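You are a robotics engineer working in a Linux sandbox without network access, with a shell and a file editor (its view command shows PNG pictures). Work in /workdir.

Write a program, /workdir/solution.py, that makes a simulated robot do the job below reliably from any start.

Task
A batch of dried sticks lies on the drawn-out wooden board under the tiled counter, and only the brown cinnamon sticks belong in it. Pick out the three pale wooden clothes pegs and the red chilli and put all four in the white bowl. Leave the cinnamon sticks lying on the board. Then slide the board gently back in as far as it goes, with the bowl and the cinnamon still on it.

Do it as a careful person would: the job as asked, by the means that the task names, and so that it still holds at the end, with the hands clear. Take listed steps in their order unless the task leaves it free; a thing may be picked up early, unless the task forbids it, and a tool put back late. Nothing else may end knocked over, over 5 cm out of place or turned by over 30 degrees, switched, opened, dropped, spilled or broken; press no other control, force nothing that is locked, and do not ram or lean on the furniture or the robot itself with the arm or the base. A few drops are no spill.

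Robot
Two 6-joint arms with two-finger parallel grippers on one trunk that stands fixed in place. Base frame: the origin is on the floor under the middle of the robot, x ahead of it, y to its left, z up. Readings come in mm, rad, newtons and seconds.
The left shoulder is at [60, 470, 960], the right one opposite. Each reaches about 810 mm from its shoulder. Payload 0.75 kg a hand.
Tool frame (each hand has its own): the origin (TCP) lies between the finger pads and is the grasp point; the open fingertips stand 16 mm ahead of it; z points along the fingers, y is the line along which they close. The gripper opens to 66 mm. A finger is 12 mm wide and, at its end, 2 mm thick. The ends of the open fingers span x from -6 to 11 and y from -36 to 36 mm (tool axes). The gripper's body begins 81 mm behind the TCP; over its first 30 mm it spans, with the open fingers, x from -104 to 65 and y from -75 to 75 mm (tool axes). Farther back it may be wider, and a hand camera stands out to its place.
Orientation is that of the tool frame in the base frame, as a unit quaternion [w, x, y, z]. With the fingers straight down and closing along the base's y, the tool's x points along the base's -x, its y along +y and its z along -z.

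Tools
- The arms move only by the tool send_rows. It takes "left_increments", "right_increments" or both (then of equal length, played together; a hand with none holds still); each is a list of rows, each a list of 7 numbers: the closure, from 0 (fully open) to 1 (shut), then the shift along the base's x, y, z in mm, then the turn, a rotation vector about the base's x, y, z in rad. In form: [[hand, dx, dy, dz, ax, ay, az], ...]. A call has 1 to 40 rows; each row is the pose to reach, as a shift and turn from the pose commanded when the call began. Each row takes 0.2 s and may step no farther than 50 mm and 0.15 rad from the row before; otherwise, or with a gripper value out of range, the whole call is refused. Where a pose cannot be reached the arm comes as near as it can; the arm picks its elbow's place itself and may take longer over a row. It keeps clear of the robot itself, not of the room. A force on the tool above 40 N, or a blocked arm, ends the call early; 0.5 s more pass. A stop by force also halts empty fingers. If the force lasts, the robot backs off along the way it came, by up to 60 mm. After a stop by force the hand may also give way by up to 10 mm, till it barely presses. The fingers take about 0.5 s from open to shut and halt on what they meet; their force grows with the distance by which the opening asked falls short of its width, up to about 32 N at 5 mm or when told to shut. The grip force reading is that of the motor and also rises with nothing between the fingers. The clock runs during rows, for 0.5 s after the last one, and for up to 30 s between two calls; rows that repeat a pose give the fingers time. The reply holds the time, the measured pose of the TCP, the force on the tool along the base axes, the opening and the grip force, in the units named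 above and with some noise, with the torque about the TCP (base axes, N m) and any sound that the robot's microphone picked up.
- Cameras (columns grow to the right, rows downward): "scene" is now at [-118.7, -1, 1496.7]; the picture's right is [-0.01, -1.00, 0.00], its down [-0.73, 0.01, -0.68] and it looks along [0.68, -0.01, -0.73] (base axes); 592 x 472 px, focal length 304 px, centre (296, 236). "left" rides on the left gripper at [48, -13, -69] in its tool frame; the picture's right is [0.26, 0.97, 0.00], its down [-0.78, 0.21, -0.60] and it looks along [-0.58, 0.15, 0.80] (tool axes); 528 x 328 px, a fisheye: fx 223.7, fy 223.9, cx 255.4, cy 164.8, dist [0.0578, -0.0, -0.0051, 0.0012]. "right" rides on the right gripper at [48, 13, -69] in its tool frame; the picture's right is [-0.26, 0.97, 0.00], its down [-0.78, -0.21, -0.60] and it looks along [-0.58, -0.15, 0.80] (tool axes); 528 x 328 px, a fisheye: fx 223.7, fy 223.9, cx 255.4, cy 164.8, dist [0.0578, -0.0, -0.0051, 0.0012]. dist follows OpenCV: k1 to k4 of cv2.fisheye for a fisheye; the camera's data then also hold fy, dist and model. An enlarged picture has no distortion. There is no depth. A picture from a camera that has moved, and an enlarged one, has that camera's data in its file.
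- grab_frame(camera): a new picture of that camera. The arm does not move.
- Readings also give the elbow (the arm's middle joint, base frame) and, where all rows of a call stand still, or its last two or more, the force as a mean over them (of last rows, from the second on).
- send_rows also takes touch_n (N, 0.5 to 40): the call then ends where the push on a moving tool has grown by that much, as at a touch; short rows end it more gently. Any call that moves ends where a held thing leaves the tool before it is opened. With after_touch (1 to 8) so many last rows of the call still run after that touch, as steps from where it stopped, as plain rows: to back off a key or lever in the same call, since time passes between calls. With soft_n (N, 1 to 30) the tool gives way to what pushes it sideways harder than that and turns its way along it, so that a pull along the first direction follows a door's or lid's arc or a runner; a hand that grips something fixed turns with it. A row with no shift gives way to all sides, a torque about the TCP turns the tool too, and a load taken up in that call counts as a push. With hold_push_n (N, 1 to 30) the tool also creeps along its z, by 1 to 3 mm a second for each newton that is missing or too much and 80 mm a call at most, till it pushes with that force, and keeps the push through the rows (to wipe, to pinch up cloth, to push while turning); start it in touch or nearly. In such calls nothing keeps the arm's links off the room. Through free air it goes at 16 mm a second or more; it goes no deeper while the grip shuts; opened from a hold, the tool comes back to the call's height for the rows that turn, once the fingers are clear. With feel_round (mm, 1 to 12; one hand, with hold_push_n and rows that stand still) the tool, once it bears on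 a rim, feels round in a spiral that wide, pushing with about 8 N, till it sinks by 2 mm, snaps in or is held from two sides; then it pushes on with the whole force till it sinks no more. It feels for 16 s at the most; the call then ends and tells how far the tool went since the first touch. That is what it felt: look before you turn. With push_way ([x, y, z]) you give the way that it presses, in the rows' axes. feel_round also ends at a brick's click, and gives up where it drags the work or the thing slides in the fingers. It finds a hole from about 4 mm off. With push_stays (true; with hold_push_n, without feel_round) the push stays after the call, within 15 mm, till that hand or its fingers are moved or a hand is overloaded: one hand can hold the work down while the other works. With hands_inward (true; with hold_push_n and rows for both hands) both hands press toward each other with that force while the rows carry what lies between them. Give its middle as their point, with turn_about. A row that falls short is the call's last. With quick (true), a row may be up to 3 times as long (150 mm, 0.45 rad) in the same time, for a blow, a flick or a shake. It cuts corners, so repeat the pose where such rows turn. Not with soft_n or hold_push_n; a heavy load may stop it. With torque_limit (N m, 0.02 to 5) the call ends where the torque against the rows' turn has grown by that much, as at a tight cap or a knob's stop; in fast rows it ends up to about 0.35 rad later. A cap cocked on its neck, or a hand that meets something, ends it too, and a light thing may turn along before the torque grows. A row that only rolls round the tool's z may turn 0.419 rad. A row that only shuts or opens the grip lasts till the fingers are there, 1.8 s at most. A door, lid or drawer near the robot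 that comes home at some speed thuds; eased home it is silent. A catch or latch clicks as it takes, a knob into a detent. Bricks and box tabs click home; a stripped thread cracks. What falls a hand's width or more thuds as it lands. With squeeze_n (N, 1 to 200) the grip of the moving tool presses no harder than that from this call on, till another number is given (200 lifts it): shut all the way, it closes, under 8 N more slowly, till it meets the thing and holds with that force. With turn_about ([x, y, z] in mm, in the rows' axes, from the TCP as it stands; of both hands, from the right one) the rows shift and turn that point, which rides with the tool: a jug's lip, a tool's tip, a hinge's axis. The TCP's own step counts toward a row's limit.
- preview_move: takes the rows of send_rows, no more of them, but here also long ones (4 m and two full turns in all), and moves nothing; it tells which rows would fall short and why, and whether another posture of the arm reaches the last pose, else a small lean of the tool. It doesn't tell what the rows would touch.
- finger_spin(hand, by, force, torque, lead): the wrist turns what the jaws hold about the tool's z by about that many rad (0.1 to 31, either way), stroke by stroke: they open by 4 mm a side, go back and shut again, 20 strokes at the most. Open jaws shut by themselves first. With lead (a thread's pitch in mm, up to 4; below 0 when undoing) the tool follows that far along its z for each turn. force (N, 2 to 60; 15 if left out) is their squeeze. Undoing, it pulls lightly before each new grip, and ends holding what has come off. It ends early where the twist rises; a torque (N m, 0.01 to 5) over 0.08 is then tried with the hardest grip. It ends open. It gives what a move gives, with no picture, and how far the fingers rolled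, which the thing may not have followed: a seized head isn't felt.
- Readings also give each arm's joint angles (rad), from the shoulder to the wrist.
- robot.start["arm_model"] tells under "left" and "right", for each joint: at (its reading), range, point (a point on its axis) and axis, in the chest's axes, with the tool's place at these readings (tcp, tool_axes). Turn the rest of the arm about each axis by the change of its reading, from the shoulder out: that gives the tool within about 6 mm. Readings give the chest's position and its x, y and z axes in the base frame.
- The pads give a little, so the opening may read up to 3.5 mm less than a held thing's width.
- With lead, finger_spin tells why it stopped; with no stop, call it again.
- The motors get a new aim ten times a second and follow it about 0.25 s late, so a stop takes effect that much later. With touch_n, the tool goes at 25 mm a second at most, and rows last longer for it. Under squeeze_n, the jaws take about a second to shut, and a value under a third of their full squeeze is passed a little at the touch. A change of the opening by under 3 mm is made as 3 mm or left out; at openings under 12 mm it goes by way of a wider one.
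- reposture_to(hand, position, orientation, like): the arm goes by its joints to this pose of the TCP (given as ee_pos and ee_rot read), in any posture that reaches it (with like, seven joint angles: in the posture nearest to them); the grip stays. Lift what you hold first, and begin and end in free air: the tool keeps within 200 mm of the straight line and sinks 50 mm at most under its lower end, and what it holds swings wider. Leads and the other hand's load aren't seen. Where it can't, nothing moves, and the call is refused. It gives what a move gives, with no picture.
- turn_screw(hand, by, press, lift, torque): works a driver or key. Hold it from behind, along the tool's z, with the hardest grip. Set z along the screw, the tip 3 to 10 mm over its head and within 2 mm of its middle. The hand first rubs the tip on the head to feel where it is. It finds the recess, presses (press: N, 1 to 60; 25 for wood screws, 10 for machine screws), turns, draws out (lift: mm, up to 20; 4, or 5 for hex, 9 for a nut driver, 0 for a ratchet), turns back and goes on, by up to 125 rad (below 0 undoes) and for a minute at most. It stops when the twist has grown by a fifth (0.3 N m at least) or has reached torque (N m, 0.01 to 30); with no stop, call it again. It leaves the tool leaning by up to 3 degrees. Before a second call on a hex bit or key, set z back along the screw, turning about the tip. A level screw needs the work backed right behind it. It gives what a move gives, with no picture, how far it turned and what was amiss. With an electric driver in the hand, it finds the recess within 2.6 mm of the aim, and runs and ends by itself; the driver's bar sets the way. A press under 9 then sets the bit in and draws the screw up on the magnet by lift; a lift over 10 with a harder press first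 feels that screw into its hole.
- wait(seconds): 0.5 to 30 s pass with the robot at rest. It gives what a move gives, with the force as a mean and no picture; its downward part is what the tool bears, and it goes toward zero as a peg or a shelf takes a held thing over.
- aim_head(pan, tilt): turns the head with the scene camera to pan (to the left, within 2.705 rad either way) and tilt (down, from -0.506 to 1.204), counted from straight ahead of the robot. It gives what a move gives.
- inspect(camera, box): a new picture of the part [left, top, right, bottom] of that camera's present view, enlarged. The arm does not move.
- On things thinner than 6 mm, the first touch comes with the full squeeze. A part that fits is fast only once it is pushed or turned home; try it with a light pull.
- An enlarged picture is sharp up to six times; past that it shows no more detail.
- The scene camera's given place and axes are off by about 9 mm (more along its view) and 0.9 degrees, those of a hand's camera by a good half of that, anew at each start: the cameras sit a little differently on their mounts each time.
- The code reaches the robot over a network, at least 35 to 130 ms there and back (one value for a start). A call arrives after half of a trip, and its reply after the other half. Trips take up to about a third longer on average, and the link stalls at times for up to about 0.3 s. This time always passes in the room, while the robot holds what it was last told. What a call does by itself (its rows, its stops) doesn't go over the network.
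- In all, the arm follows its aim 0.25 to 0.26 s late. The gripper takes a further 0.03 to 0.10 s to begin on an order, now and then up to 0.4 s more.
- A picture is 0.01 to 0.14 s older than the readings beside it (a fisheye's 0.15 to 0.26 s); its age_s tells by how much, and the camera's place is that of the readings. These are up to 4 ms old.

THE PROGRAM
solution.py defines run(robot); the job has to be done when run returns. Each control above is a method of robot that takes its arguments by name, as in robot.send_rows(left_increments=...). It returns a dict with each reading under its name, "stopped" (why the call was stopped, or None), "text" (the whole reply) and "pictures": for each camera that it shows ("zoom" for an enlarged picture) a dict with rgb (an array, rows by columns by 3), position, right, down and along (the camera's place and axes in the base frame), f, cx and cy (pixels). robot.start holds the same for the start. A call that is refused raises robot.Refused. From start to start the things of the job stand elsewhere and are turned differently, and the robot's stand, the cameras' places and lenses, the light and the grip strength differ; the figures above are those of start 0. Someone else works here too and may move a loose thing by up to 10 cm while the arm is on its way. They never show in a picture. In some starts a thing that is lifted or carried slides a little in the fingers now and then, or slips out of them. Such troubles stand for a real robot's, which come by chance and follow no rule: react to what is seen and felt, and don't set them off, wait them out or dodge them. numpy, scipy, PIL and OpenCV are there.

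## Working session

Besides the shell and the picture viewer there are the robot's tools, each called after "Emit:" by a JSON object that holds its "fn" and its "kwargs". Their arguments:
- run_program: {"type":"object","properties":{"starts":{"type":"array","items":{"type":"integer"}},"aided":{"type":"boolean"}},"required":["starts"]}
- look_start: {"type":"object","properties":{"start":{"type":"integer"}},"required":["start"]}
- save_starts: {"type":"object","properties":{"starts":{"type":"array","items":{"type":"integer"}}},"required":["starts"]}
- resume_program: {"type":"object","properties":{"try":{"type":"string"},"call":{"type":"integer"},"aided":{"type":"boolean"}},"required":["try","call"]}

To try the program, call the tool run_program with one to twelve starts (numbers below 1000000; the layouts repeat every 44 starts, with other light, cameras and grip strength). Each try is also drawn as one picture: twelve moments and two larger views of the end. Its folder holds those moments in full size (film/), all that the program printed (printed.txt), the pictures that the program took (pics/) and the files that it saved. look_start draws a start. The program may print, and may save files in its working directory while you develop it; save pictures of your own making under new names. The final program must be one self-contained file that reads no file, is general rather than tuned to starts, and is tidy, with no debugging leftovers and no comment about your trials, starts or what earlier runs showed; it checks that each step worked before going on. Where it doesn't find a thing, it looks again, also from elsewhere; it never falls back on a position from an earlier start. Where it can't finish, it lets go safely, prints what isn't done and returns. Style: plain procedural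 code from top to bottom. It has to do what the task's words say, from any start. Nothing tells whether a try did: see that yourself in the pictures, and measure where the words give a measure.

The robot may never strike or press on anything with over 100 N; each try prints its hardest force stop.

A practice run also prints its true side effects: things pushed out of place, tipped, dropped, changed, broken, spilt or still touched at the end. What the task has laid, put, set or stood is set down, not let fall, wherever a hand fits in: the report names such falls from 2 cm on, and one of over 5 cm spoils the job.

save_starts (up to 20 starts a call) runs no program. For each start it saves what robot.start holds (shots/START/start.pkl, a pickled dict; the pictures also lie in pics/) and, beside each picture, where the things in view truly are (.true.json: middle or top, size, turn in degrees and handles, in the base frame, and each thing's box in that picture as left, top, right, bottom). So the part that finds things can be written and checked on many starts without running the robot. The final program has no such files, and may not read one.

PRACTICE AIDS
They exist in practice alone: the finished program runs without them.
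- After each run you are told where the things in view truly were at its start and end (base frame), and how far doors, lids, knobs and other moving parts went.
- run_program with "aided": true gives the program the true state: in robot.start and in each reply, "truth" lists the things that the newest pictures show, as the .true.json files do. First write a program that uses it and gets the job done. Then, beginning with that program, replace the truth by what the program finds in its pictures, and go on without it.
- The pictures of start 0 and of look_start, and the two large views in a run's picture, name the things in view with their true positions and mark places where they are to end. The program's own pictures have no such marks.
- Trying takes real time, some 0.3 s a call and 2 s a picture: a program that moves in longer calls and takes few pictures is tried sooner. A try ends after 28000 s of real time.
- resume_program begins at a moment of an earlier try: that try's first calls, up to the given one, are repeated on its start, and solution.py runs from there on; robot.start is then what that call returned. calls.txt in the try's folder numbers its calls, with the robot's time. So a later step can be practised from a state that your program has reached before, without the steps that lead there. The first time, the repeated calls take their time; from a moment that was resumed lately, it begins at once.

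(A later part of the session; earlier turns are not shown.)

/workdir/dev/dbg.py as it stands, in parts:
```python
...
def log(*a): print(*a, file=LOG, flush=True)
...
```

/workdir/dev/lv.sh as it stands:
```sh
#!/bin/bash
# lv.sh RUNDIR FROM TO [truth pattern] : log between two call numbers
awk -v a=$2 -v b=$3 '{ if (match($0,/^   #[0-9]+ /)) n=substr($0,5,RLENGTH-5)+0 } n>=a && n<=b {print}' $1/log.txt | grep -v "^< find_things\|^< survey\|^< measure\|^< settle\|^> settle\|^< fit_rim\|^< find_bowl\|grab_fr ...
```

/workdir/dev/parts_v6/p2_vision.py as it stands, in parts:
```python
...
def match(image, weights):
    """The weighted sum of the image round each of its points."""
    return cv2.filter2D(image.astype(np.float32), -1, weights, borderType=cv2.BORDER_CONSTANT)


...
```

View /workdir/dev/m0.png

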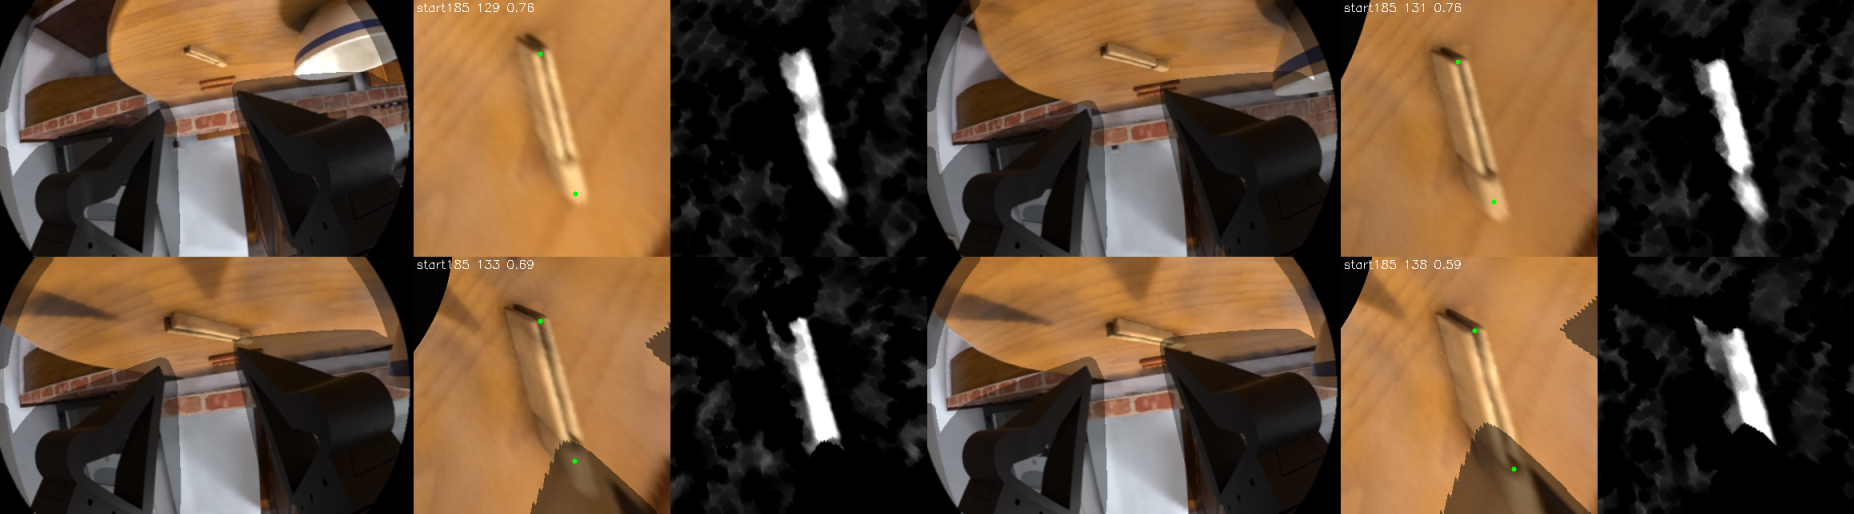

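```bash
cd /workdir; cat > dev/t_pick.py <<'EOF'
import re,glob,sys,numpy as np
tot=0;bad=0
for run in sorted(glob.glob('runs/0[23][0-9]_*')):
    if int(run[5:8])<int(sys.argv[1]): continue
    try: L=open(run+'/log.txt').read().split('\n')
    except: continue
    cur=None;tr=None;fa=[];sag=None
    for l in L:
        if 'TRUTH' in l: tr=l
        if l.startswith('> close_in'): fa=[];sag=None
        if l.startswith('< judge_sag'): sag=float(l.split()[-1])
        m=re.match(r'< find_again .*at=\[\s*(\S+)\s+(\S+)',l)
        if m: fa.append(np.array([float(m[1]),float(m[2])]))
        m=re.match(r'> pick \[\{kind=(\w+) at=\[\s*(\S+)\s+(\S+).*?yaw=(\S+).*\{hand=(\w+) position=\[\s*(\S+)\s+(\S+)\s+(\S+?)\s*\] rotation=\((.*?)\) opening=(\S+) offset=(\S+) cost=(\S+?)\}\]$',l)
        if m:
            h,p,r=map(int,m[9].split(',')); skew=(h-np.degrees(float(m[4]))+90)%180-90
            at=np.array([float(m[2]),float(m[3])])
            ts=[np.array([int(a),int(b)]) for a,b in re.findall(m[1]+r'\[(\d+), (-?\d+)',tr)]
            t=min(ts,key=lambda t:np.hypot(*(t-at))) if ts else at*np.nan
            u=np.array([np.cos(np.radians(h)),np.sin(np.radians(h))])
            cur=dict(kind=m[1],hand=m[5][0],p=p,r=r,skew=round(skew),op=m[10][:2],off=m[11],cost=m[12],true=t,along=[int((f-t)@u) for f in fa]+[int((at-t)@u)],sag=sag)
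        if l.startswith('< lower') and cur and 'low' not in cur: cur['low']=round(float(l.split()[-1])-14)
        if l.startswith('< shut') and cur: cur['shut']=l.split()[-1]
        if l.startswith('< pick') and cur:
            ok='None' not in l; tot+=1; bad+=not ok
            if not ok or cur['p']>=45 or abs(cur['skew'])>=30: print(run[5:],'ok ' if ok else 'BAD',' '.join(f"{k}={v}" for k,v in cur.items()))
            cur=None
print(tot,bad)
EOF
python3 dev/t_pick.py 24
```

```text
024_start56 ok  kind=peg hand=r p=45 r=-8 skew=-23 op=46 off=-21.60 cost=5.28 true=[670 -64] along=[2, -10, -8, -9] sag=None low=-1 shut=3.40
024_start60 ok  kind=peg hand=r p=45 r=0 skew=12 op=46 off=-10.80 cost=1.22 true=[432 140] along=[11, 22, 15, 22] sag=None low=7 shut=11.00
024_start60 ok  kind=peg hand=r p=45 r=0 skew=-24 op=46 off=0.00 cost=1.53 true=[ 672 -114] along=[12, 10, 16, 9] sag=None low=2 shut=11.00
024_start63 ok  kind=peg hand=r p=45 r=0 skew=-12 op=46 off=0.00 cost=0.79 true=[ 677 -119] along=[15, 16, 12, 16] sag=None low=7 shut=11.20
024_start64 ok  kind=peg hand=r p=45 r=0 skew=0 op=46 off=-10.80 cost=0.99 true=[448 120] along=[24, 26, 36, 26] sag=None low=8 shut=11.30
024_start64 ok  kind=peg hand=r p=20 r=0 skew=35 op=46 off=10.80 cost=2.83 true=[ 605 -187] along=[4, 6, 10, 6] sag=None low=4 shut=11.30
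024_start64 ok  kind=peg hand=l p=40 r=0 skew=35 op=46 off=0.00 cost=2.62 true=[576  85] along=[2, 6, 7, 6] sag=None low=-3 shut=11.10
024_start66 ok  kind=peg hand=r p=45 r=0 skew=24 op=46 off=0.00 cost=2.14 true=[ 624 -101] along=[-19, -4, -1, -3] sag=None low=3 shut=11.00
024_start68 ok  kind=peg hand=r p=45 r=0 skew=-12 op=46 off=0.00 cost=0.90 true=[ 647 -118] along=[15, 13, 16, 13] sag=None low=5 shut=11.10
024_start91 ok  kind=peg hand=r p=45 r=8 skew=24 op=46 off=10.80 cost=4.09 true=[ 696 -170] along=[0, 0, -18, 0] sag=None low=1 shut=11.20
024_start98 BAD kind=peg hand=l p=20 r=0 skew=0 op=46 off=0.00 cost=0.00 true=[532 161] along=[-63, -65, -41, -65] sag=None low=2 shut=0.00
025_start56 ok  kind=peg hand=r p=52 r=0 skew=-24 op=46 off=-21.60 cost=10.02 true=[670 -64] along=[-2, -4, -5, -2] sag=None low=1 shut=10.90
026_start69 ok  kind=peg hand=r p=28 r=8 skew=35 op=46 off=10.80 cost=4.58 true=[ 643 -148] along=[3, 2, 3, 3] sag=None low=1 shut=11.10
026_start70 ok  kind=chilli hand=r p=45 r=0 skew=35 op=46 off=0.00 cost=2.82 true=[507  45] along=[6, 2, 2, 2] sag=None low=3 shut=11.70
026_start70 ok  kind=peg hand=r p=34 r=8 skew=45 op=46 off=10.80 cost=9.18 true=[ 702 -162] along=[-9, -8, -7, -7] sag=None low=0 shut=11.20
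026_start74 ok  kind=peg hand=r p=45 r=0 skew=35 op=46 off=10.80 cost=3.23 true=[ 685 -148] along=[-13, -13, -14, -14] sag=None low=3 shut=11.10
026_start80 ok  kind=peg hand=r p=45 r=0 skew=-12 op=46 off=0.00 cost=0.78 true=[ 696 -117] along=[-6, -2, -16, -2] sag=None low=0 shut=11.10
026_start84 ok  kind=peg hand=r p=45 r=0 skew=35 op=46 off=-10.80 cost=3.91 true=[ 713 -136] along=[14, 12, 15, 13] sag=None low=10 shut=11.00
027_start44 ok  kind=peg hand=r p=45 r=0 skew=24 op=46 off=0.00 cost=1.48 true=[ 684 -109] along=[-1, 3, 4, 4] sag=None low=1 shut=11.00
027_start47 ok  kind=peg hand=r p=45 r=8 skew=24 op=46 off=10.80 cost=3.83 true=[ 696 -169] along=[2, 5, 6, 5] sag=None low=2 shut=11.00
027_start89 BAD kind=peg hand=r p=40 r=15 skew=45 op=46 off=10.80 cost=12.76 true=[ 727 -147] along=[-35, -31, -9, -5, -10, -9] sag=None low=-2 shut=0.00
027_start89 BAD kind=peg hand=r p=52 r=0 skew=-24 op=34 off=-32.40 cost=11.44 true=[593  91] along=[1, -2, -2, -3] sag=None low=2 shut=0.00
027_start89 ok  kind=peg hand=r p=52 r=0 skew=-24 op=34 off=-32.40 cost=11.89 true=[593  91] along=[0, -2, -4, -3] sag=None low=2 shut=11.00
027_start89 BAD kind=peg hand=r p=52 r=15 skew=35 op=46 off=21.60 cost=26.36 true=[ 729 -145] along=[2, 2, 8, 1] sag=None low=2 shut=0.00
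027_start89 BAD kind=peg hand=r p=45 r=15 skew=35 op=46 off=21.60 cost=24.35 true=[ 728 -147] along=[0, 1, -12, -15, 0] sag=None low=-2 shut=0.00
027_start92 ok  kind=peg hand=r p=45 r=0 skew=-12 op=46 off=0.00 cost=0.78 true=[ 670 -146] along=[14, 19, 8, 20] sag=None low=8 shut=11.10
027_start93 ok  kind=chilli hand=r p=34 r=0 skew=35 op=46 off=0.00 cost=2.37 true=[511 -68] along=[-4, -6, -4, -7] sag=None low=4 shut=11.50
027_start93 ok  kind=peg hand=r p=45 r=-8 skew=-45 op=46 off=0.00 cost=8.31 true=[427 127] along=[2, 2, 3, 3] sag=None low=4 shut=10.80
028_start100 ok  kind=peg hand=r p=45 r=0 skew=-35 op=46 off=-21.60 cost=7.99 true=[670 -64] along=[-10, -10, -8, -8] sag=None low=-2 shut=11.10
028_start102 ok  kind=peg hand=r p=45 r=0 skew=-12 op=46 off=0.00 cost=1.31 true=[ 685 -112] along=[10, 9, 11, 9] sag=None low=3 shut=11.20
028_start104 ok  kind=peg hand=r p=45 r=0 skew=-24 op=46 off=0.00 cost=1.48 true=[ 673 -114] along=[-5, 0, 5, 0] sag=None low=1 shut=11.20
028_start107 ok  kind=peg hand=r p=45 r=0 skew=-12 op=46 off=0.00 cost=0.82 true=[ 677 -119] along=[21, 19, 39, 19] sag=None low=7 shut=11.10
028_start108 ok  kind=peg hand=r p=45 r=0 skew=0 op=46 off=0.00 cost=0.57 true=[448 120] along=[22, 17, 34, 17] sag=None low=8 shut=11.10
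028_start108 ok  kind=peg hand=l p=40 r=0 skew=35 op=46 off=0.00 cost=2.51 true=[576  85] along=[-17, -11, -8, -11] sag=None low=-3 shut=11.10
028_start109 BAD kind=peg hand=r p=45 r=-8 skew=-34 op=46 off=-10.80 cost=7.12 true=[ 682 -120] along=[41, 31, 14, 20, 31] sag=None low=19 shut=0.00
028_start109 BAD kind=peg hand=r p=45 r=0 skew=-35 op=46 off=0.00 cost=2.85 true=[ 661 -121] along=[33, 28, 25, 27] sag=None low=22 shut=0.00
028_start109 ok  kind=peg hand=r p=45 r=0 skew=-24 op=46 off=0.00 cost=1.99 true=[ 650 -119] along=[29, 15, 17, 16] sag=None low=13 shut=9.60
028_start110 ok  kind=chilli hand=l p=45 r=0 skew=0 op=46 off=0.00 cost=0.60 true=[553   0] along=[-19, -9, -11, -9] sag=None low=1 shut=11.20
028_start110 ok  kind=peg hand=r p=45 r=0 skew=35 op=46 off=-10.80 cost=3.88 true=[ 624 -102] along=[0, 1, 2, 1] sag=None low=3 shut=11.20
028_start97 BAD kind=peg hand=r p=52 r=0 skew=-35 op=46 off=-32.40 cost=13.71 true=[718 -93] along=[13, 18, 24, 20, 29, 24] sag=None low=14 shut=0.00
028_start97 ok  kind=peg hand=r p=45 r=0 skew=-35 op=46 off=-21.60 cost=5.72 true=[ 705 -100] along=[16, 14, 16, 16] sag=None low=4 shut=11.20
028_start99 ok  kind=peg hand=r p=45 r=0 skew=0 op=34 off=0.00 cost=0.95 true=[ 623 -100] along=[6, 4, 5, 4] sag=None low=5 shut=10.90
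029_start134 ok  kind=peg hand=r p=45 r=0 skew=0 op=46 off=0.00 cost=0.55 true=[600 -68] along=[30, 23, 5, 23] sag=None low=7 shut=11.20
029_start141 ok  kind=chilli hand=r p=45 r=0 skew=-24 op=46 off=-8.16 cost=2.95 true=[461 152] along=[10, 8, 7, 8] sag=None low=5 shut=11.00
029_start141 ok  kind=peg hand=r p=52 r=0 skew=-35 op=46 off=-32.40 cost=11.67 true=[719 -93] along=[14, 17, 21, 19] sag=None low=5 shut=11.20
029_start144 ok  kind=peg hand=r p=52 r=0 skew=-35 op=46 off=-32.40 cost=10.60 true=[670 -64] along=[9, 10, 11, 12] sag=None low=0 shut=11.00
029_start151 ok  kind=peg hand=r p=45 r=0 skew=-13 op=46 off=0.00 cost=0.78 true=[ 677 -119] along=[12, 13, 10, 12] sag=None low=8 shut=11.20
029_start153 BAD kind=peg hand=r p=45 r=-8 skew=-35 op=46 off=-21.60 cost=6.54 true=[ 682 -120] along=[46, 31, 27, 27, 28] sag=None low=19 shut=0.00
029_start153 BAD kind=peg hand=r p=45 r=-8 skew=-35 op=46 off=-10.80 cost=5.11 true=[ 675 -123] along=[47, 27, 23, 24] sag=None low=19 shut=0.00
029_start153 BAD kind=peg hand=r p=45 r=0 skew=-35 op=46 off=-10.80 cost=3.30 true=[ 666 -126] along=[50, 19, 33, 28, 25] sag=None low=22 shut=0.00
029_start153 ok  kind=peg hand=r p=45 r=0 skew=-24 op=46 off=0.00 cost=1.49 true=[ 642 -118] along=[35, 28, 19, 28] sag=None low=12 shut=11.40
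029_start154 ok  kind=peg hand=r p=45 r=0 skew=0 op=46 off=0.00 cost=0.65 true=[ 706 -151] along=[7, 14, 18, 14] sag=None low=3 shut=11.00
029_start168 ok  kind=peg hand=r p=45 r=0 skew=-12 op=46 off=-10.80 cost=1.23 true=[ 696 -117] along=[9, 10, 10, 10] sag=None low=0 shut=11.00
029_start172 ok  kind=peg hand=r p=45 r=0 skew=35 op=46 off=-21.60 cost=5.34 true=[ 713 -139] along=[34, 32, 16, 21, 22, 27] sag=None low=9 shut=11.00
030_start109 ok  kind=peg hand=r p=45 r=0 skew=-35 op=46 off=-10.80 cost=3.23 true=[ 682 -120] along=[13, 6, 0, 4] sag=10.4 low=12 shut=11.20
030_start133 ok  kind=peg hand=r p=52 r=8 skew=-24 op=46 off=-10.80 cost=8.28 true=[593  91] along=[0, -9, -16, -17, -13] sag=5.48 low=1 shut=11.00
030_start133 BAD kind=peg hand=r p=40 r=8 skew=45 op=46 off=21.60 cost=11.03 true=[ 706 -169] along=[-5, -3, -3, -3] sag=1.26 low=-1 shut=0.00
030_start133 ok  kind=peg hand=r p=34 r=8 skew=35 op=46 off=10.80 cost=5.53 true=[ 704 -181] along=[-7, -4, -3, -2] sag=-1.42 low=-10 shut=11.00
030_start133 ok  kind=peg hand=r p=45 r=0 skew=-12 op=46 off=-10.80 cost=2.51 true=[480 172] along=[-11, -12, -10, -12] sag=-0.53 low=-2 shut=11.00
030_start135 ok  kind=peg hand=r p=40 r=8 skew=35 op=46 off=10.80 cost=4.77 true=[ 695 -170] along=[4, 6, 9, 6] sag=-3.79 low=2 shut=11.00
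030_start153 ok  kind=peg hand=r p=45 r=0 skew=-35 op=46 off=-10.80 cost=3.25 true=[ 682 -119] along=[37, 8, 5, 8] sag=13.77 low=11 shut=11.10
030_start172 ok  kind=peg hand=r p=52 r=0 skew=24 op=46 off=-32.40 cost=9.83 true=[ 713 -136] along=[38, 49, 76, 48] sag=6.81 low=12 shut=11.00
030_start89 ok  kind=peg hand=r p=40 r=8 skew=46 op=46 off=10.80 cost=9.63 true=[ 706 -169] along=[-6, -2, 0, 0] sag=-6.48 low=-3 shut=11.50
030_start89 ok  kind=peg hand=r p=52 r=0 skew=-24 op=34 off=-21.60 cost=11.85 true=[595  93] along=[0, -4, -2, -3, -5] sag=-0.37 low=1 shut=11.00
030_start97 ok  kind=chilli hand=r p=45 r=0 skew=-11 op=46 off=-8.16 cost=3.35 true=[461 152] along=[8, 12, 11, 12] sag=None low=6 shut=11.60
030_start97 ok  kind=peg hand=r p=52 r=0 skew=-34 op=46 off=-21.60 cost=10.26 true=[719 -93] along=[13, 11, 11, 13] sag=4.5 low=5 shut=11.20
031_start185 BAD kind=peg hand=r p=52 r=0 skew=-35 op=46 off=-32.40 cost=11.38 true=[719 -93] along=[10, 9, 12, 23, 15] sag=2.86 low=5 shut=0.00
031_start188 ok  kind=chilli hand=l p=45 r=0 skew=35 op=46 off=-8.16 cost=5.56 true=[527  49] along=[8, 0, 2, 1] sag=None low=8 shut=11.20
031_start188 ok  kind=peg hand=r p=52 r=0 skew=-35 op=46 off=-10.80 cost=7.27 true=[670 -64] along=[2, 2, 8, 13, 6] sag=0.03 low=-1 shut=11.20
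031_start195 ok  kind=peg hand=r p=45 r=0 skew=-12 op=46 off=0.00 cost=0.78 true=[ 677 -119] along=[10, 14, 23, 14] sag=0.4 low=7 shut=11.10
031_start197 ok  kind=peg hand=r p=45 r=0 skew=-25 op=46 off=0.00 cost=1.56 true=[ 678 -121] along=[10, -5, -9, 14, -11, -10, -6] sag=12.18 low=13 shut=11.00
031_start198 ok  kind=peg hand=r p=45 r=0 skew=35 op=46 off=-10.80 cost=4.26 true=[ 624 -101] along=[2, 3, 7, 3] sag=0.54 low=3 shut=11.30
031_start212 ok  kind=peg hand=r p=45 r=0 skew=-12 op=46 off=0.00 cost=0.90 true=[ 696 -117] along=[-1, 0, 2, 0] sag=-1.32 low=0 shut=11.20
031_start216 ok  kind=peg hand=r p=45 r=0 skew=35 op=46 off=-21.60 cost=6.02 true=[ 713 -136] along=[14, 29, 11, 28] sag=4.25 low=10 shut=11.20
338 13
```

```bash
cd /workdir; cat dev/lb.sh; for r in 185 197 198; do echo == $r; awk '{ if (match($0,/^   #[0-9]+ /)) n=substr($0,5,RLENGTH-5)+0 } /TRUTH/{ if (match($0,/bowl\[[^]]*\][-0-9.]*/)) {b=substr($0,RSTART,RLENGTH); if (b!=last) print n, b, ctx; last=b} } /^> (put_in|hook_b|close_in|push_b)/{ctx=ctx2 " " $2 $3; ctx2=$2 $3}' runs/031_start$r/log.txt | head -20; done
```

```text
#!/bin/bash
# bowl draws of a run
python3 - "$1" <<'PY'
import re,sys
last=None
for l in open(sys.argv[1]+'/log.txt'):
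    m=re.search(r'TRUTH.*bowl\[(\d+), (-?\d+), (\d+)\](\S+)',l)
    if m: x,y=int(m[1]),int(m[2]); cur=f"true u{(x+y)*.7071:.0f} v{(y-x)*.7071:.0f} {m[4]}"
    if l.startswith('< survey'):
        m=re.search(r'front=\[\s*(\S+)\s+(\S+).*counter=(\S+) slid=(\S+).*bowl=\[\s*(\S+)\s+(\S+).*bowl_place=\[(.*?)\]',l)
        if m:
            fx,fy,bx,by=map(float,(m[1],m[2],m[5],m[6])); sv=f"seen u{(bx-fx+by-fy)*.7071:.0f} v{(by-fy-bx+fx)*.7071:.0f} place[{m[7]}] counter {m[3]} slid {m[4]}"
    if l.startswith('< plan_draw'): print(cur,'|',sv,'|',l.strip())
    if l.startswith('< plan_hook') and 'inf' not in l: print('      ',re.sub(r'position=\[.*?\] ','',l.strip()))
    if l.startswith('< sight_bowl None'): print('       sight None')
PY
== 185
3 bowl[682, 102, 830]-45.0 
34 bowl[667, 111, 830]-36.0 close_in[{kind=chilli put_in_bowl[left,
66 bowl[663, 113, 830]-35.0 close_in[{kind=peg put_in_bowl[left,
125 bowl[548, -30, 830]-52.0 put_in_bowl[left, hook_bowl[{hand=left
152 bowl[547, -30, 830]-52.0 hook_bowl[{hand=left close_in[{kind=peg
173 bowl[492, -90, 830]-57.0 close_in[{kind=peg hook_bowl[{hand=right
== 197
3 bowl[690, 110, 830]-45.0 
34 bowl[679, 117, 830]-47.0 close_in[{kind=chilli put_in_bowl[left,
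50 bowl[680, 118, 830]-47.0 close_in[{kind=peg put_in_bowl[left,
65 bowl[679, 117, 830]-47.0 close_in[{kind=peg put_in_bowl[left,
80 bowl[680, 118, 830]-47.0 close_in[{kind=peg put_in_bowl[left,
117 bowl[590, 26, 830]-44.0 put_in_bowl[left, hook_bowl[{hand=left
182 bowl[537, -58, 830]-68.0 put_in_bowl[right, hook_bowl[{hand=left
196 bowl[549, -46, 830]-68.0 hook_bowl[{hand=left push_board[270.11]
198 bowl[567, -28, 830]-68.0 hook_bowl[{hand=left push_board[270.11]
200 bowl[585, -10, 830]-68.0 hook_bowl[{hand=left push_board[270.11]
202 bowl[603, 8, 830]-68.0 hook_bowl[{hand=left push_board[270.11]
204 bowl[621, 26, 830]-68.0 hook_bowl[{hand=left push_board[270.11]
206 bowl[639, 44, 830]-68.0 hook_bowl[{hand=left push_board[270.11]
208 bowl[655, 60, 830]-68.0 hook_bowl[{hand=left push_board[270.11]
210 bowl[673, 77, 830]-68.0 hook_bowl[{hand=left push_board[270.11]
212 bowl[692, 97, 830]-68.0 hook_bowl[{hand=left push_board[270.11]
214 bowl[712, 117, 830]-68.0 hook_bowl[{hand=left push_board[270.11]
216 bowl[720, 125, 830]-68.0 hook_bowl[{hand=left push_board[270.11]
218 bowl[722, 127, 830]-68.0 hook_bowl[{hand=left push_board[270.11]
220 bowl[724, 129, 830]-68.0 hook_bowl[{hand=left push_board[270.11]
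== 198
3 bowl[648, 69, 830]-45.0 
46 bowl[643, 74, 830]-44.0 close_in[{kind=chilli put_in_bowl[left,
61 bowl[644, 74, 830]-44.0 close_in[{kind=peg put_in_bowl[left,
76 bowl[640, 76, 830]-44.0 close_in[{kind=peg put_in_bowl[left,
109 bowl[641, 76, 830]-44.0 close_in[{kind=peg put_in_bowl[left,
134 bowl[566, -20, 830]-61.0 put_in_bowl[left, hook_bowl[{hand=left
151 bowl[565, -20, 830]-61.0 close_in[{kind=peg put_in_bowl[right,
191 bowl[489, -92, 830]-57.0 put_in_bowl[right, hook_bowl[{hand=right
204 bowl[498, -82, 830]-57.0 hook_bowl[{hand=right push_board[268.04]
206 bowl[516, -65, 830]-57.0 hook_bowl[{hand=right push_board[268.04]
208 bowl[533, -48, 830]-57.0 hook_bowl[{hand=right push_board[268.04]
210 bowl[551, -30, 830]-57.0 hook_bowl[{hand=right push_board[268.04]
212 bowl[569, -12, 830]-57.0 hook_bowl[{hand=right push_board[268.04]
214 bowl[586, 5, 830]-57.0 hook_bowl[{hand=right push_board[268.04]
216 bowl[604, 23, 830]-57.0 hook_bowl[{hand=right push_board[268.04]
218 bowl[620, 39, 830]-57.0 hook_bowl[{hand=right push_board[268.04]
220 bowl[638, 58, 830]-57.0 hook_bowl[{hand=right push_board[268.04]
222 bowl[655, 74, 830]-57.0 hook_bowl[{hand=right push_board[268.04]
224 bowl[667, 86, 830]-57.0 hook_bowl[{hand=right push_board[268.04]
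226 bowl[676, 95, 830]-57.0 hook_bowl[{hand=right push_board[268.04]
```

```bash
cd /workdir; W=200 dev/lv.sh runs/031_start185 18 35; W=200 dev/lv.sh runs/031_start197 18 35
```

```text
 #18 t30 l n7 d[0. 0. 0.] a[0. 0. 0.] -> [465.2 157.5 821.1] F[-2.5 2.9 8.8] op11.5 g6.8 
< shut 11.50
< plan_lift [0. 0. 0.]
 #19 t33 l n11 d[ 0. 0. 124.] a[0. 0. 0.] -> [463.9 160. 920.4] F[-0.4 -0.6 -7.8] op11.2 g6.9 
< pick {kind=chilli middle=[-1.5 0. 12. ] axis=[-0.9 -0. 0.4] ends=[[ 24.7 0. 2.2]
 [-27.7 0. 21.8]]}
> put_in_bowl [left, {kind=chilli middle=[-1.5 0. 12. ] axis=[-0.9 -0. 0.4] ends=[[ 24.7 0. 2.2]
 [-27.7 0. 21.8]]}]
 #20 t37 l n15 d[146.6 -12.5 38. ] a[-24.1 -13.9 69.1] -> [612.2 149. 976. ] F[-5. 3.9 3.6] op11.2 g6.9 
 TRUTH chilli[608, 131, 974]-32.0T32 bowl[682, 102, 830]-45.0 peg[583, 215, 805]-45.0 peg[618, 251, 805]-45.0 peg[718, -93, 805]80.0 board[728, 144, 786]200.0 stick[795, 3, 804]-45.0 stick[830, 39, 80
< sight_bowl [685.8 120.5 847.2]
 #22 t39 l n8 d[ 42.1 -10.9 -87.5] a[ 0.1 5.7 -0.2] -> [650.9 135.9 885.7] F[-20.5 10. 0.5] op11.2 g7.3 
 TRUTH chilli[646, 120, 882]-30.0T26 bowl[682, 102, 830]-45.0 peg[583, 215, 805]-45.0 peg[618, 251, 805]-45.0 peg[718, -93, 805]80.0 board[728, 144, 786]200.0 stick[795, 3, 804]-45.0 stick[830, 39, 80
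< sight_bowl [687.5 117.3 847.7]
 #24 t41 l n4 d[ 27. -13.3 -26.7] a[-0.2 -0.1 0.2] -> [678.4 122.2 857.7] F[-25.7 14.2 1.4] op11.2 g7.1 
> lower [left, [686.7 117.7 829. ], (-29, 40, 0)]
 #25 t42 l n4 d[ 8.3 -4.5 -11.5] a[0. 0.1 0.1] -> [686.6 118. 845.4] F[-27.5 14.6 1.7] op11.2 g7.2 
 #26 t44 l n3 d[ 0.1 -0.3 -6.6] a[ 0.1 0.1 -0.1] -> [686.7 117.2 839.2] F[-26. 14.5 2.5] op11.2 g6.8 
 #27 t45 l n2 d[ 0. 0.5 -4.1] a[ 0. -0.5 0.1] -> [688.3 118.8 837.1] F[-3.4 3.2 4.3] op11.2 g7.2 
 #28 t46 l n2 d[-1.6 -1.1 -4. ] a[-0.1 0. -0.5] -> [687.8 117.4 834.9] F[ 6.3 -2.5 5.6] op11.2 g7.1 
 #29 t47 l n2 d[-1.1 0.3 -4. ] a[0.3 0.5 0.1] -> [687.6 118.1 832.2] F[ 5.1 -1.9 4. ] op11.2 g6.3 
 #30 t48 l n2 d[-0.9 -0.4 -4. ] a[0. 0.5 0.1] -> [686.5 118. 829.9] F[-2. 1.2 5.4] op11.2 g6.4 
< lower 0.91
 #31 t49 l n3 d[0. 0. 0.] a[0. 0. 0.] -> [685.1 118.1 825.7] F[-22.3 13.1 3.1] op24.1 g0.0 
 #32 t52 l n9 d[-19.3 10.9 110.7] a[0. 0. 0.] -> [666.9 129.5 907.9] F[ 20.4 -11.4 -3.2] op24.1 g0.1 
 #33 t53 l n3 d[-5. 2.8 28.8] a[0. 0. 0.] -> [662.5 132.7 933.2] F[ 3.7 -2.1 -7. ] op24.1 g0.1 
< put_in_bowl True
 #34 t56 l n16 d[-412.5 307.3 176.8] a[ 9.5 35.9 28.2] -> [ 255. 434.7 1148.3] F[ 7.6 -3.8 6.3] op24.1 g0.1 
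 TRUTH chilli[666, 107, 810]-24.0 bowl[667, 111, 830]-36.0 peg[583, 215, 805]-45.0 peg[618, 251, 805]-45.0 peg[718, -93, 805]80.0 board[728, 144, 786]200.0
< choose [11.39, {kind=peg at=[584.3 214.4 806. ] yaw=-0.78 fit=0.76 tried=[]}, {hand=left position=[580.4 218.3 816.7] rotation=(-45, 20, 0) opening=46.00 offset=0.00 cost=0.02}, True]
> close_in [{kind=peg at=[584.3 214.4 806. ] yaw=-0.78 fit=0.76 tried=[]}, {hand=left position=[580.4 218.3 816.7] rotation=(-45, 20, 0) opening=46.00 offset=0.00 cost=0.02}]
 #18 t28 l n7 d[0. 0. 0.] a[0. 0. 0.] -> [472. 97. 818.6] F[ 1.4 -4.6 5.8] op11.6 g5.7 
< shut 11.60
< plan_lift [0. 0. 0.]
 #19 t31 l n11 d[ 0. 0. 124.] a[0. 0. 0.] -> [470.2 104.1 913.7] F[-1.1 0.5 -8.8] op11.4 g6.1 
< pick {kind=chilli middle=[-1.5 -0. 12.1] axis=[-0.9 0. 0.4] ends=[[ 24.6 -0. 2.1]
 [-27.7 -0. 22.1]]}
> put_in_bowl [left, {kind=chilli middle=[-1.5 -0. 12.1] axis=[-0.9 0. 0.4] ends=[[ 24.6 -0. 2.1]
 [-27.7 -0. 22.1]]}]
 #20 t33 l n7 d[150.6 49.3 33.6] a[-13. -19.2 8.4] -> [621. 151.6 965.8] F[-17.3 7.7 -2.3] op11.4 g6.1 
 TRUTH chilli[633, 142, 960]147.0T24 bowl[690, 110, 830]-45.0 peg[496, 180, 805]127.0 peg[627, 259, 805]-45.0 peg[682, -120, 805]95.0 board[763, 179, 786]199.9 stick[803, 11, 804]-45.0 stick[839, 47, 
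< sight_bowl [687.2 117.7 858.2]
 #22 t36 l n7 d[ 34.7 -16.2 -66.3] a[1.3 1.4 0.5] -> [655.6 135.5 898.7] F[-22.1 11.7 -0.9] op11.4 g5.6 
 TRUTH chilli[668, 126, 893]147.0T23 bowl[690, 110, 830]-45.0 peg[496, 180, 805]127.0 peg[627, 259, 805]-45.0 peg[682, -120, 805]95.0 board[763, 179, 786]199.9 stick[803, 11, 804]-45.0 stick[839, 47, 
< sight_bowl [686.7 117.8 858.1]
 #24 t38 l n4 d[ 21.5 -12.3 -29.4] a[0.1 0.4 0.2] -> [677.7 124.3 868.9] F[-27.3 14.2 0.5] op11.4 g5.8 
> lower [left, [685.9 118.3 839.3], (-29, 40, 0)]
 #25 t39 l n4 d[ 8.2 -6. -11.8] a[-0.3 -0.2 -0.3] -> [685.9 118.4 855.3] F[-27.8 14.5 2.6] op11.4 g6.3 
 #26 t40 l n3 d[-0. -0.1 -6.4] a[-0.2 0.1 0. ] -> [686.4 117.4 851.6] F[-16. 8.8 4.5] op11.4 g5.7 
 #27 t41 l n2 d[-0.5 0.9 -4.9] a[ 0.1 -0. 0.1] -> [686.3 117.6 847.1] F[ 7.4 -5.7 4.1] op11.4 g6.1 
 #28 t42 l n2 d[-0.4 0.7 -4. ] a[0.3 0.2 0.1] -> [686.3 118.7 843.9] F[-17.6 9.7 1.4] op11.4 g6.0 
 #29 t43 l n2 d[-0.4 -0.4 -4. ] a[-0.3 0.3 0.2] -> [685.9 118.6 842.7] F[ 6.2 -3.9 4.1] op11.4 g5.7 
 #30 t44 l n2 d[-0. -0.3 -4. ] a[ 0. 0.2 -0.1] -> [686.5 118.4 839.7] F[-7.2 4. 5.3] op11.4 g5.4 
< lower 0.36
 #31 t45 l n3 d[0. 0. 0.] a[0. 0. 0.] -> [686.4 118.2 839.3] F[-4.9 3.5 4.4] op24.3 g0.1 
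 #32 t47 l n8 d[-16.9 9.5 96.9] a[0. 0. 0.] -> [668.7 128.2 902.1] F[14.8 -8.9 -5.8] op24.3 g0.1 
 #33 t48 l n4 d[-6. 3.4 34.6] a[0. 0. 0.] -> [663.6 131.3 936.3] F[ 3.7 -1.8 -7.4] op24.3 g0.1 
< put_in_bowl True
 #34 t52 l n16 d[-413.6 308.7 173.7] a[ 9.5 36.4 28.2] -> [ 255.7 436.6 1148.3] F[ 9.1 -2.4 6.8] op24.3 g0.0 
 TRUTH chilli[680, 120, 810]148.0 bowl[679, 117, 830]-47.0 peg[496, 180, 805]127.0 peg[627, 259, 805]-45.0 peg[682, -120, 805]95.0 board[763, 179, 786]199.9
< choose [11.33, {kind=peg at=[624. 264.9 806. ] yaw=-0.78 fit=0.88 tried=[]}, {hand=left position=[620.1 268.7 816.7] rotation=(-45, 20, 0) opening=46.00 offset=0.00 cost=0.00}, True]
> close_in [{kind=peg at=[624. 264.9 806. ] yaw=-0.78 fit=0.88 tried=[]}, {hand=left position=[620.1 268.7 816.7] rotation=(-45, 20, 0) opening=46.00 offset=0.00 cost=0.00}]
```

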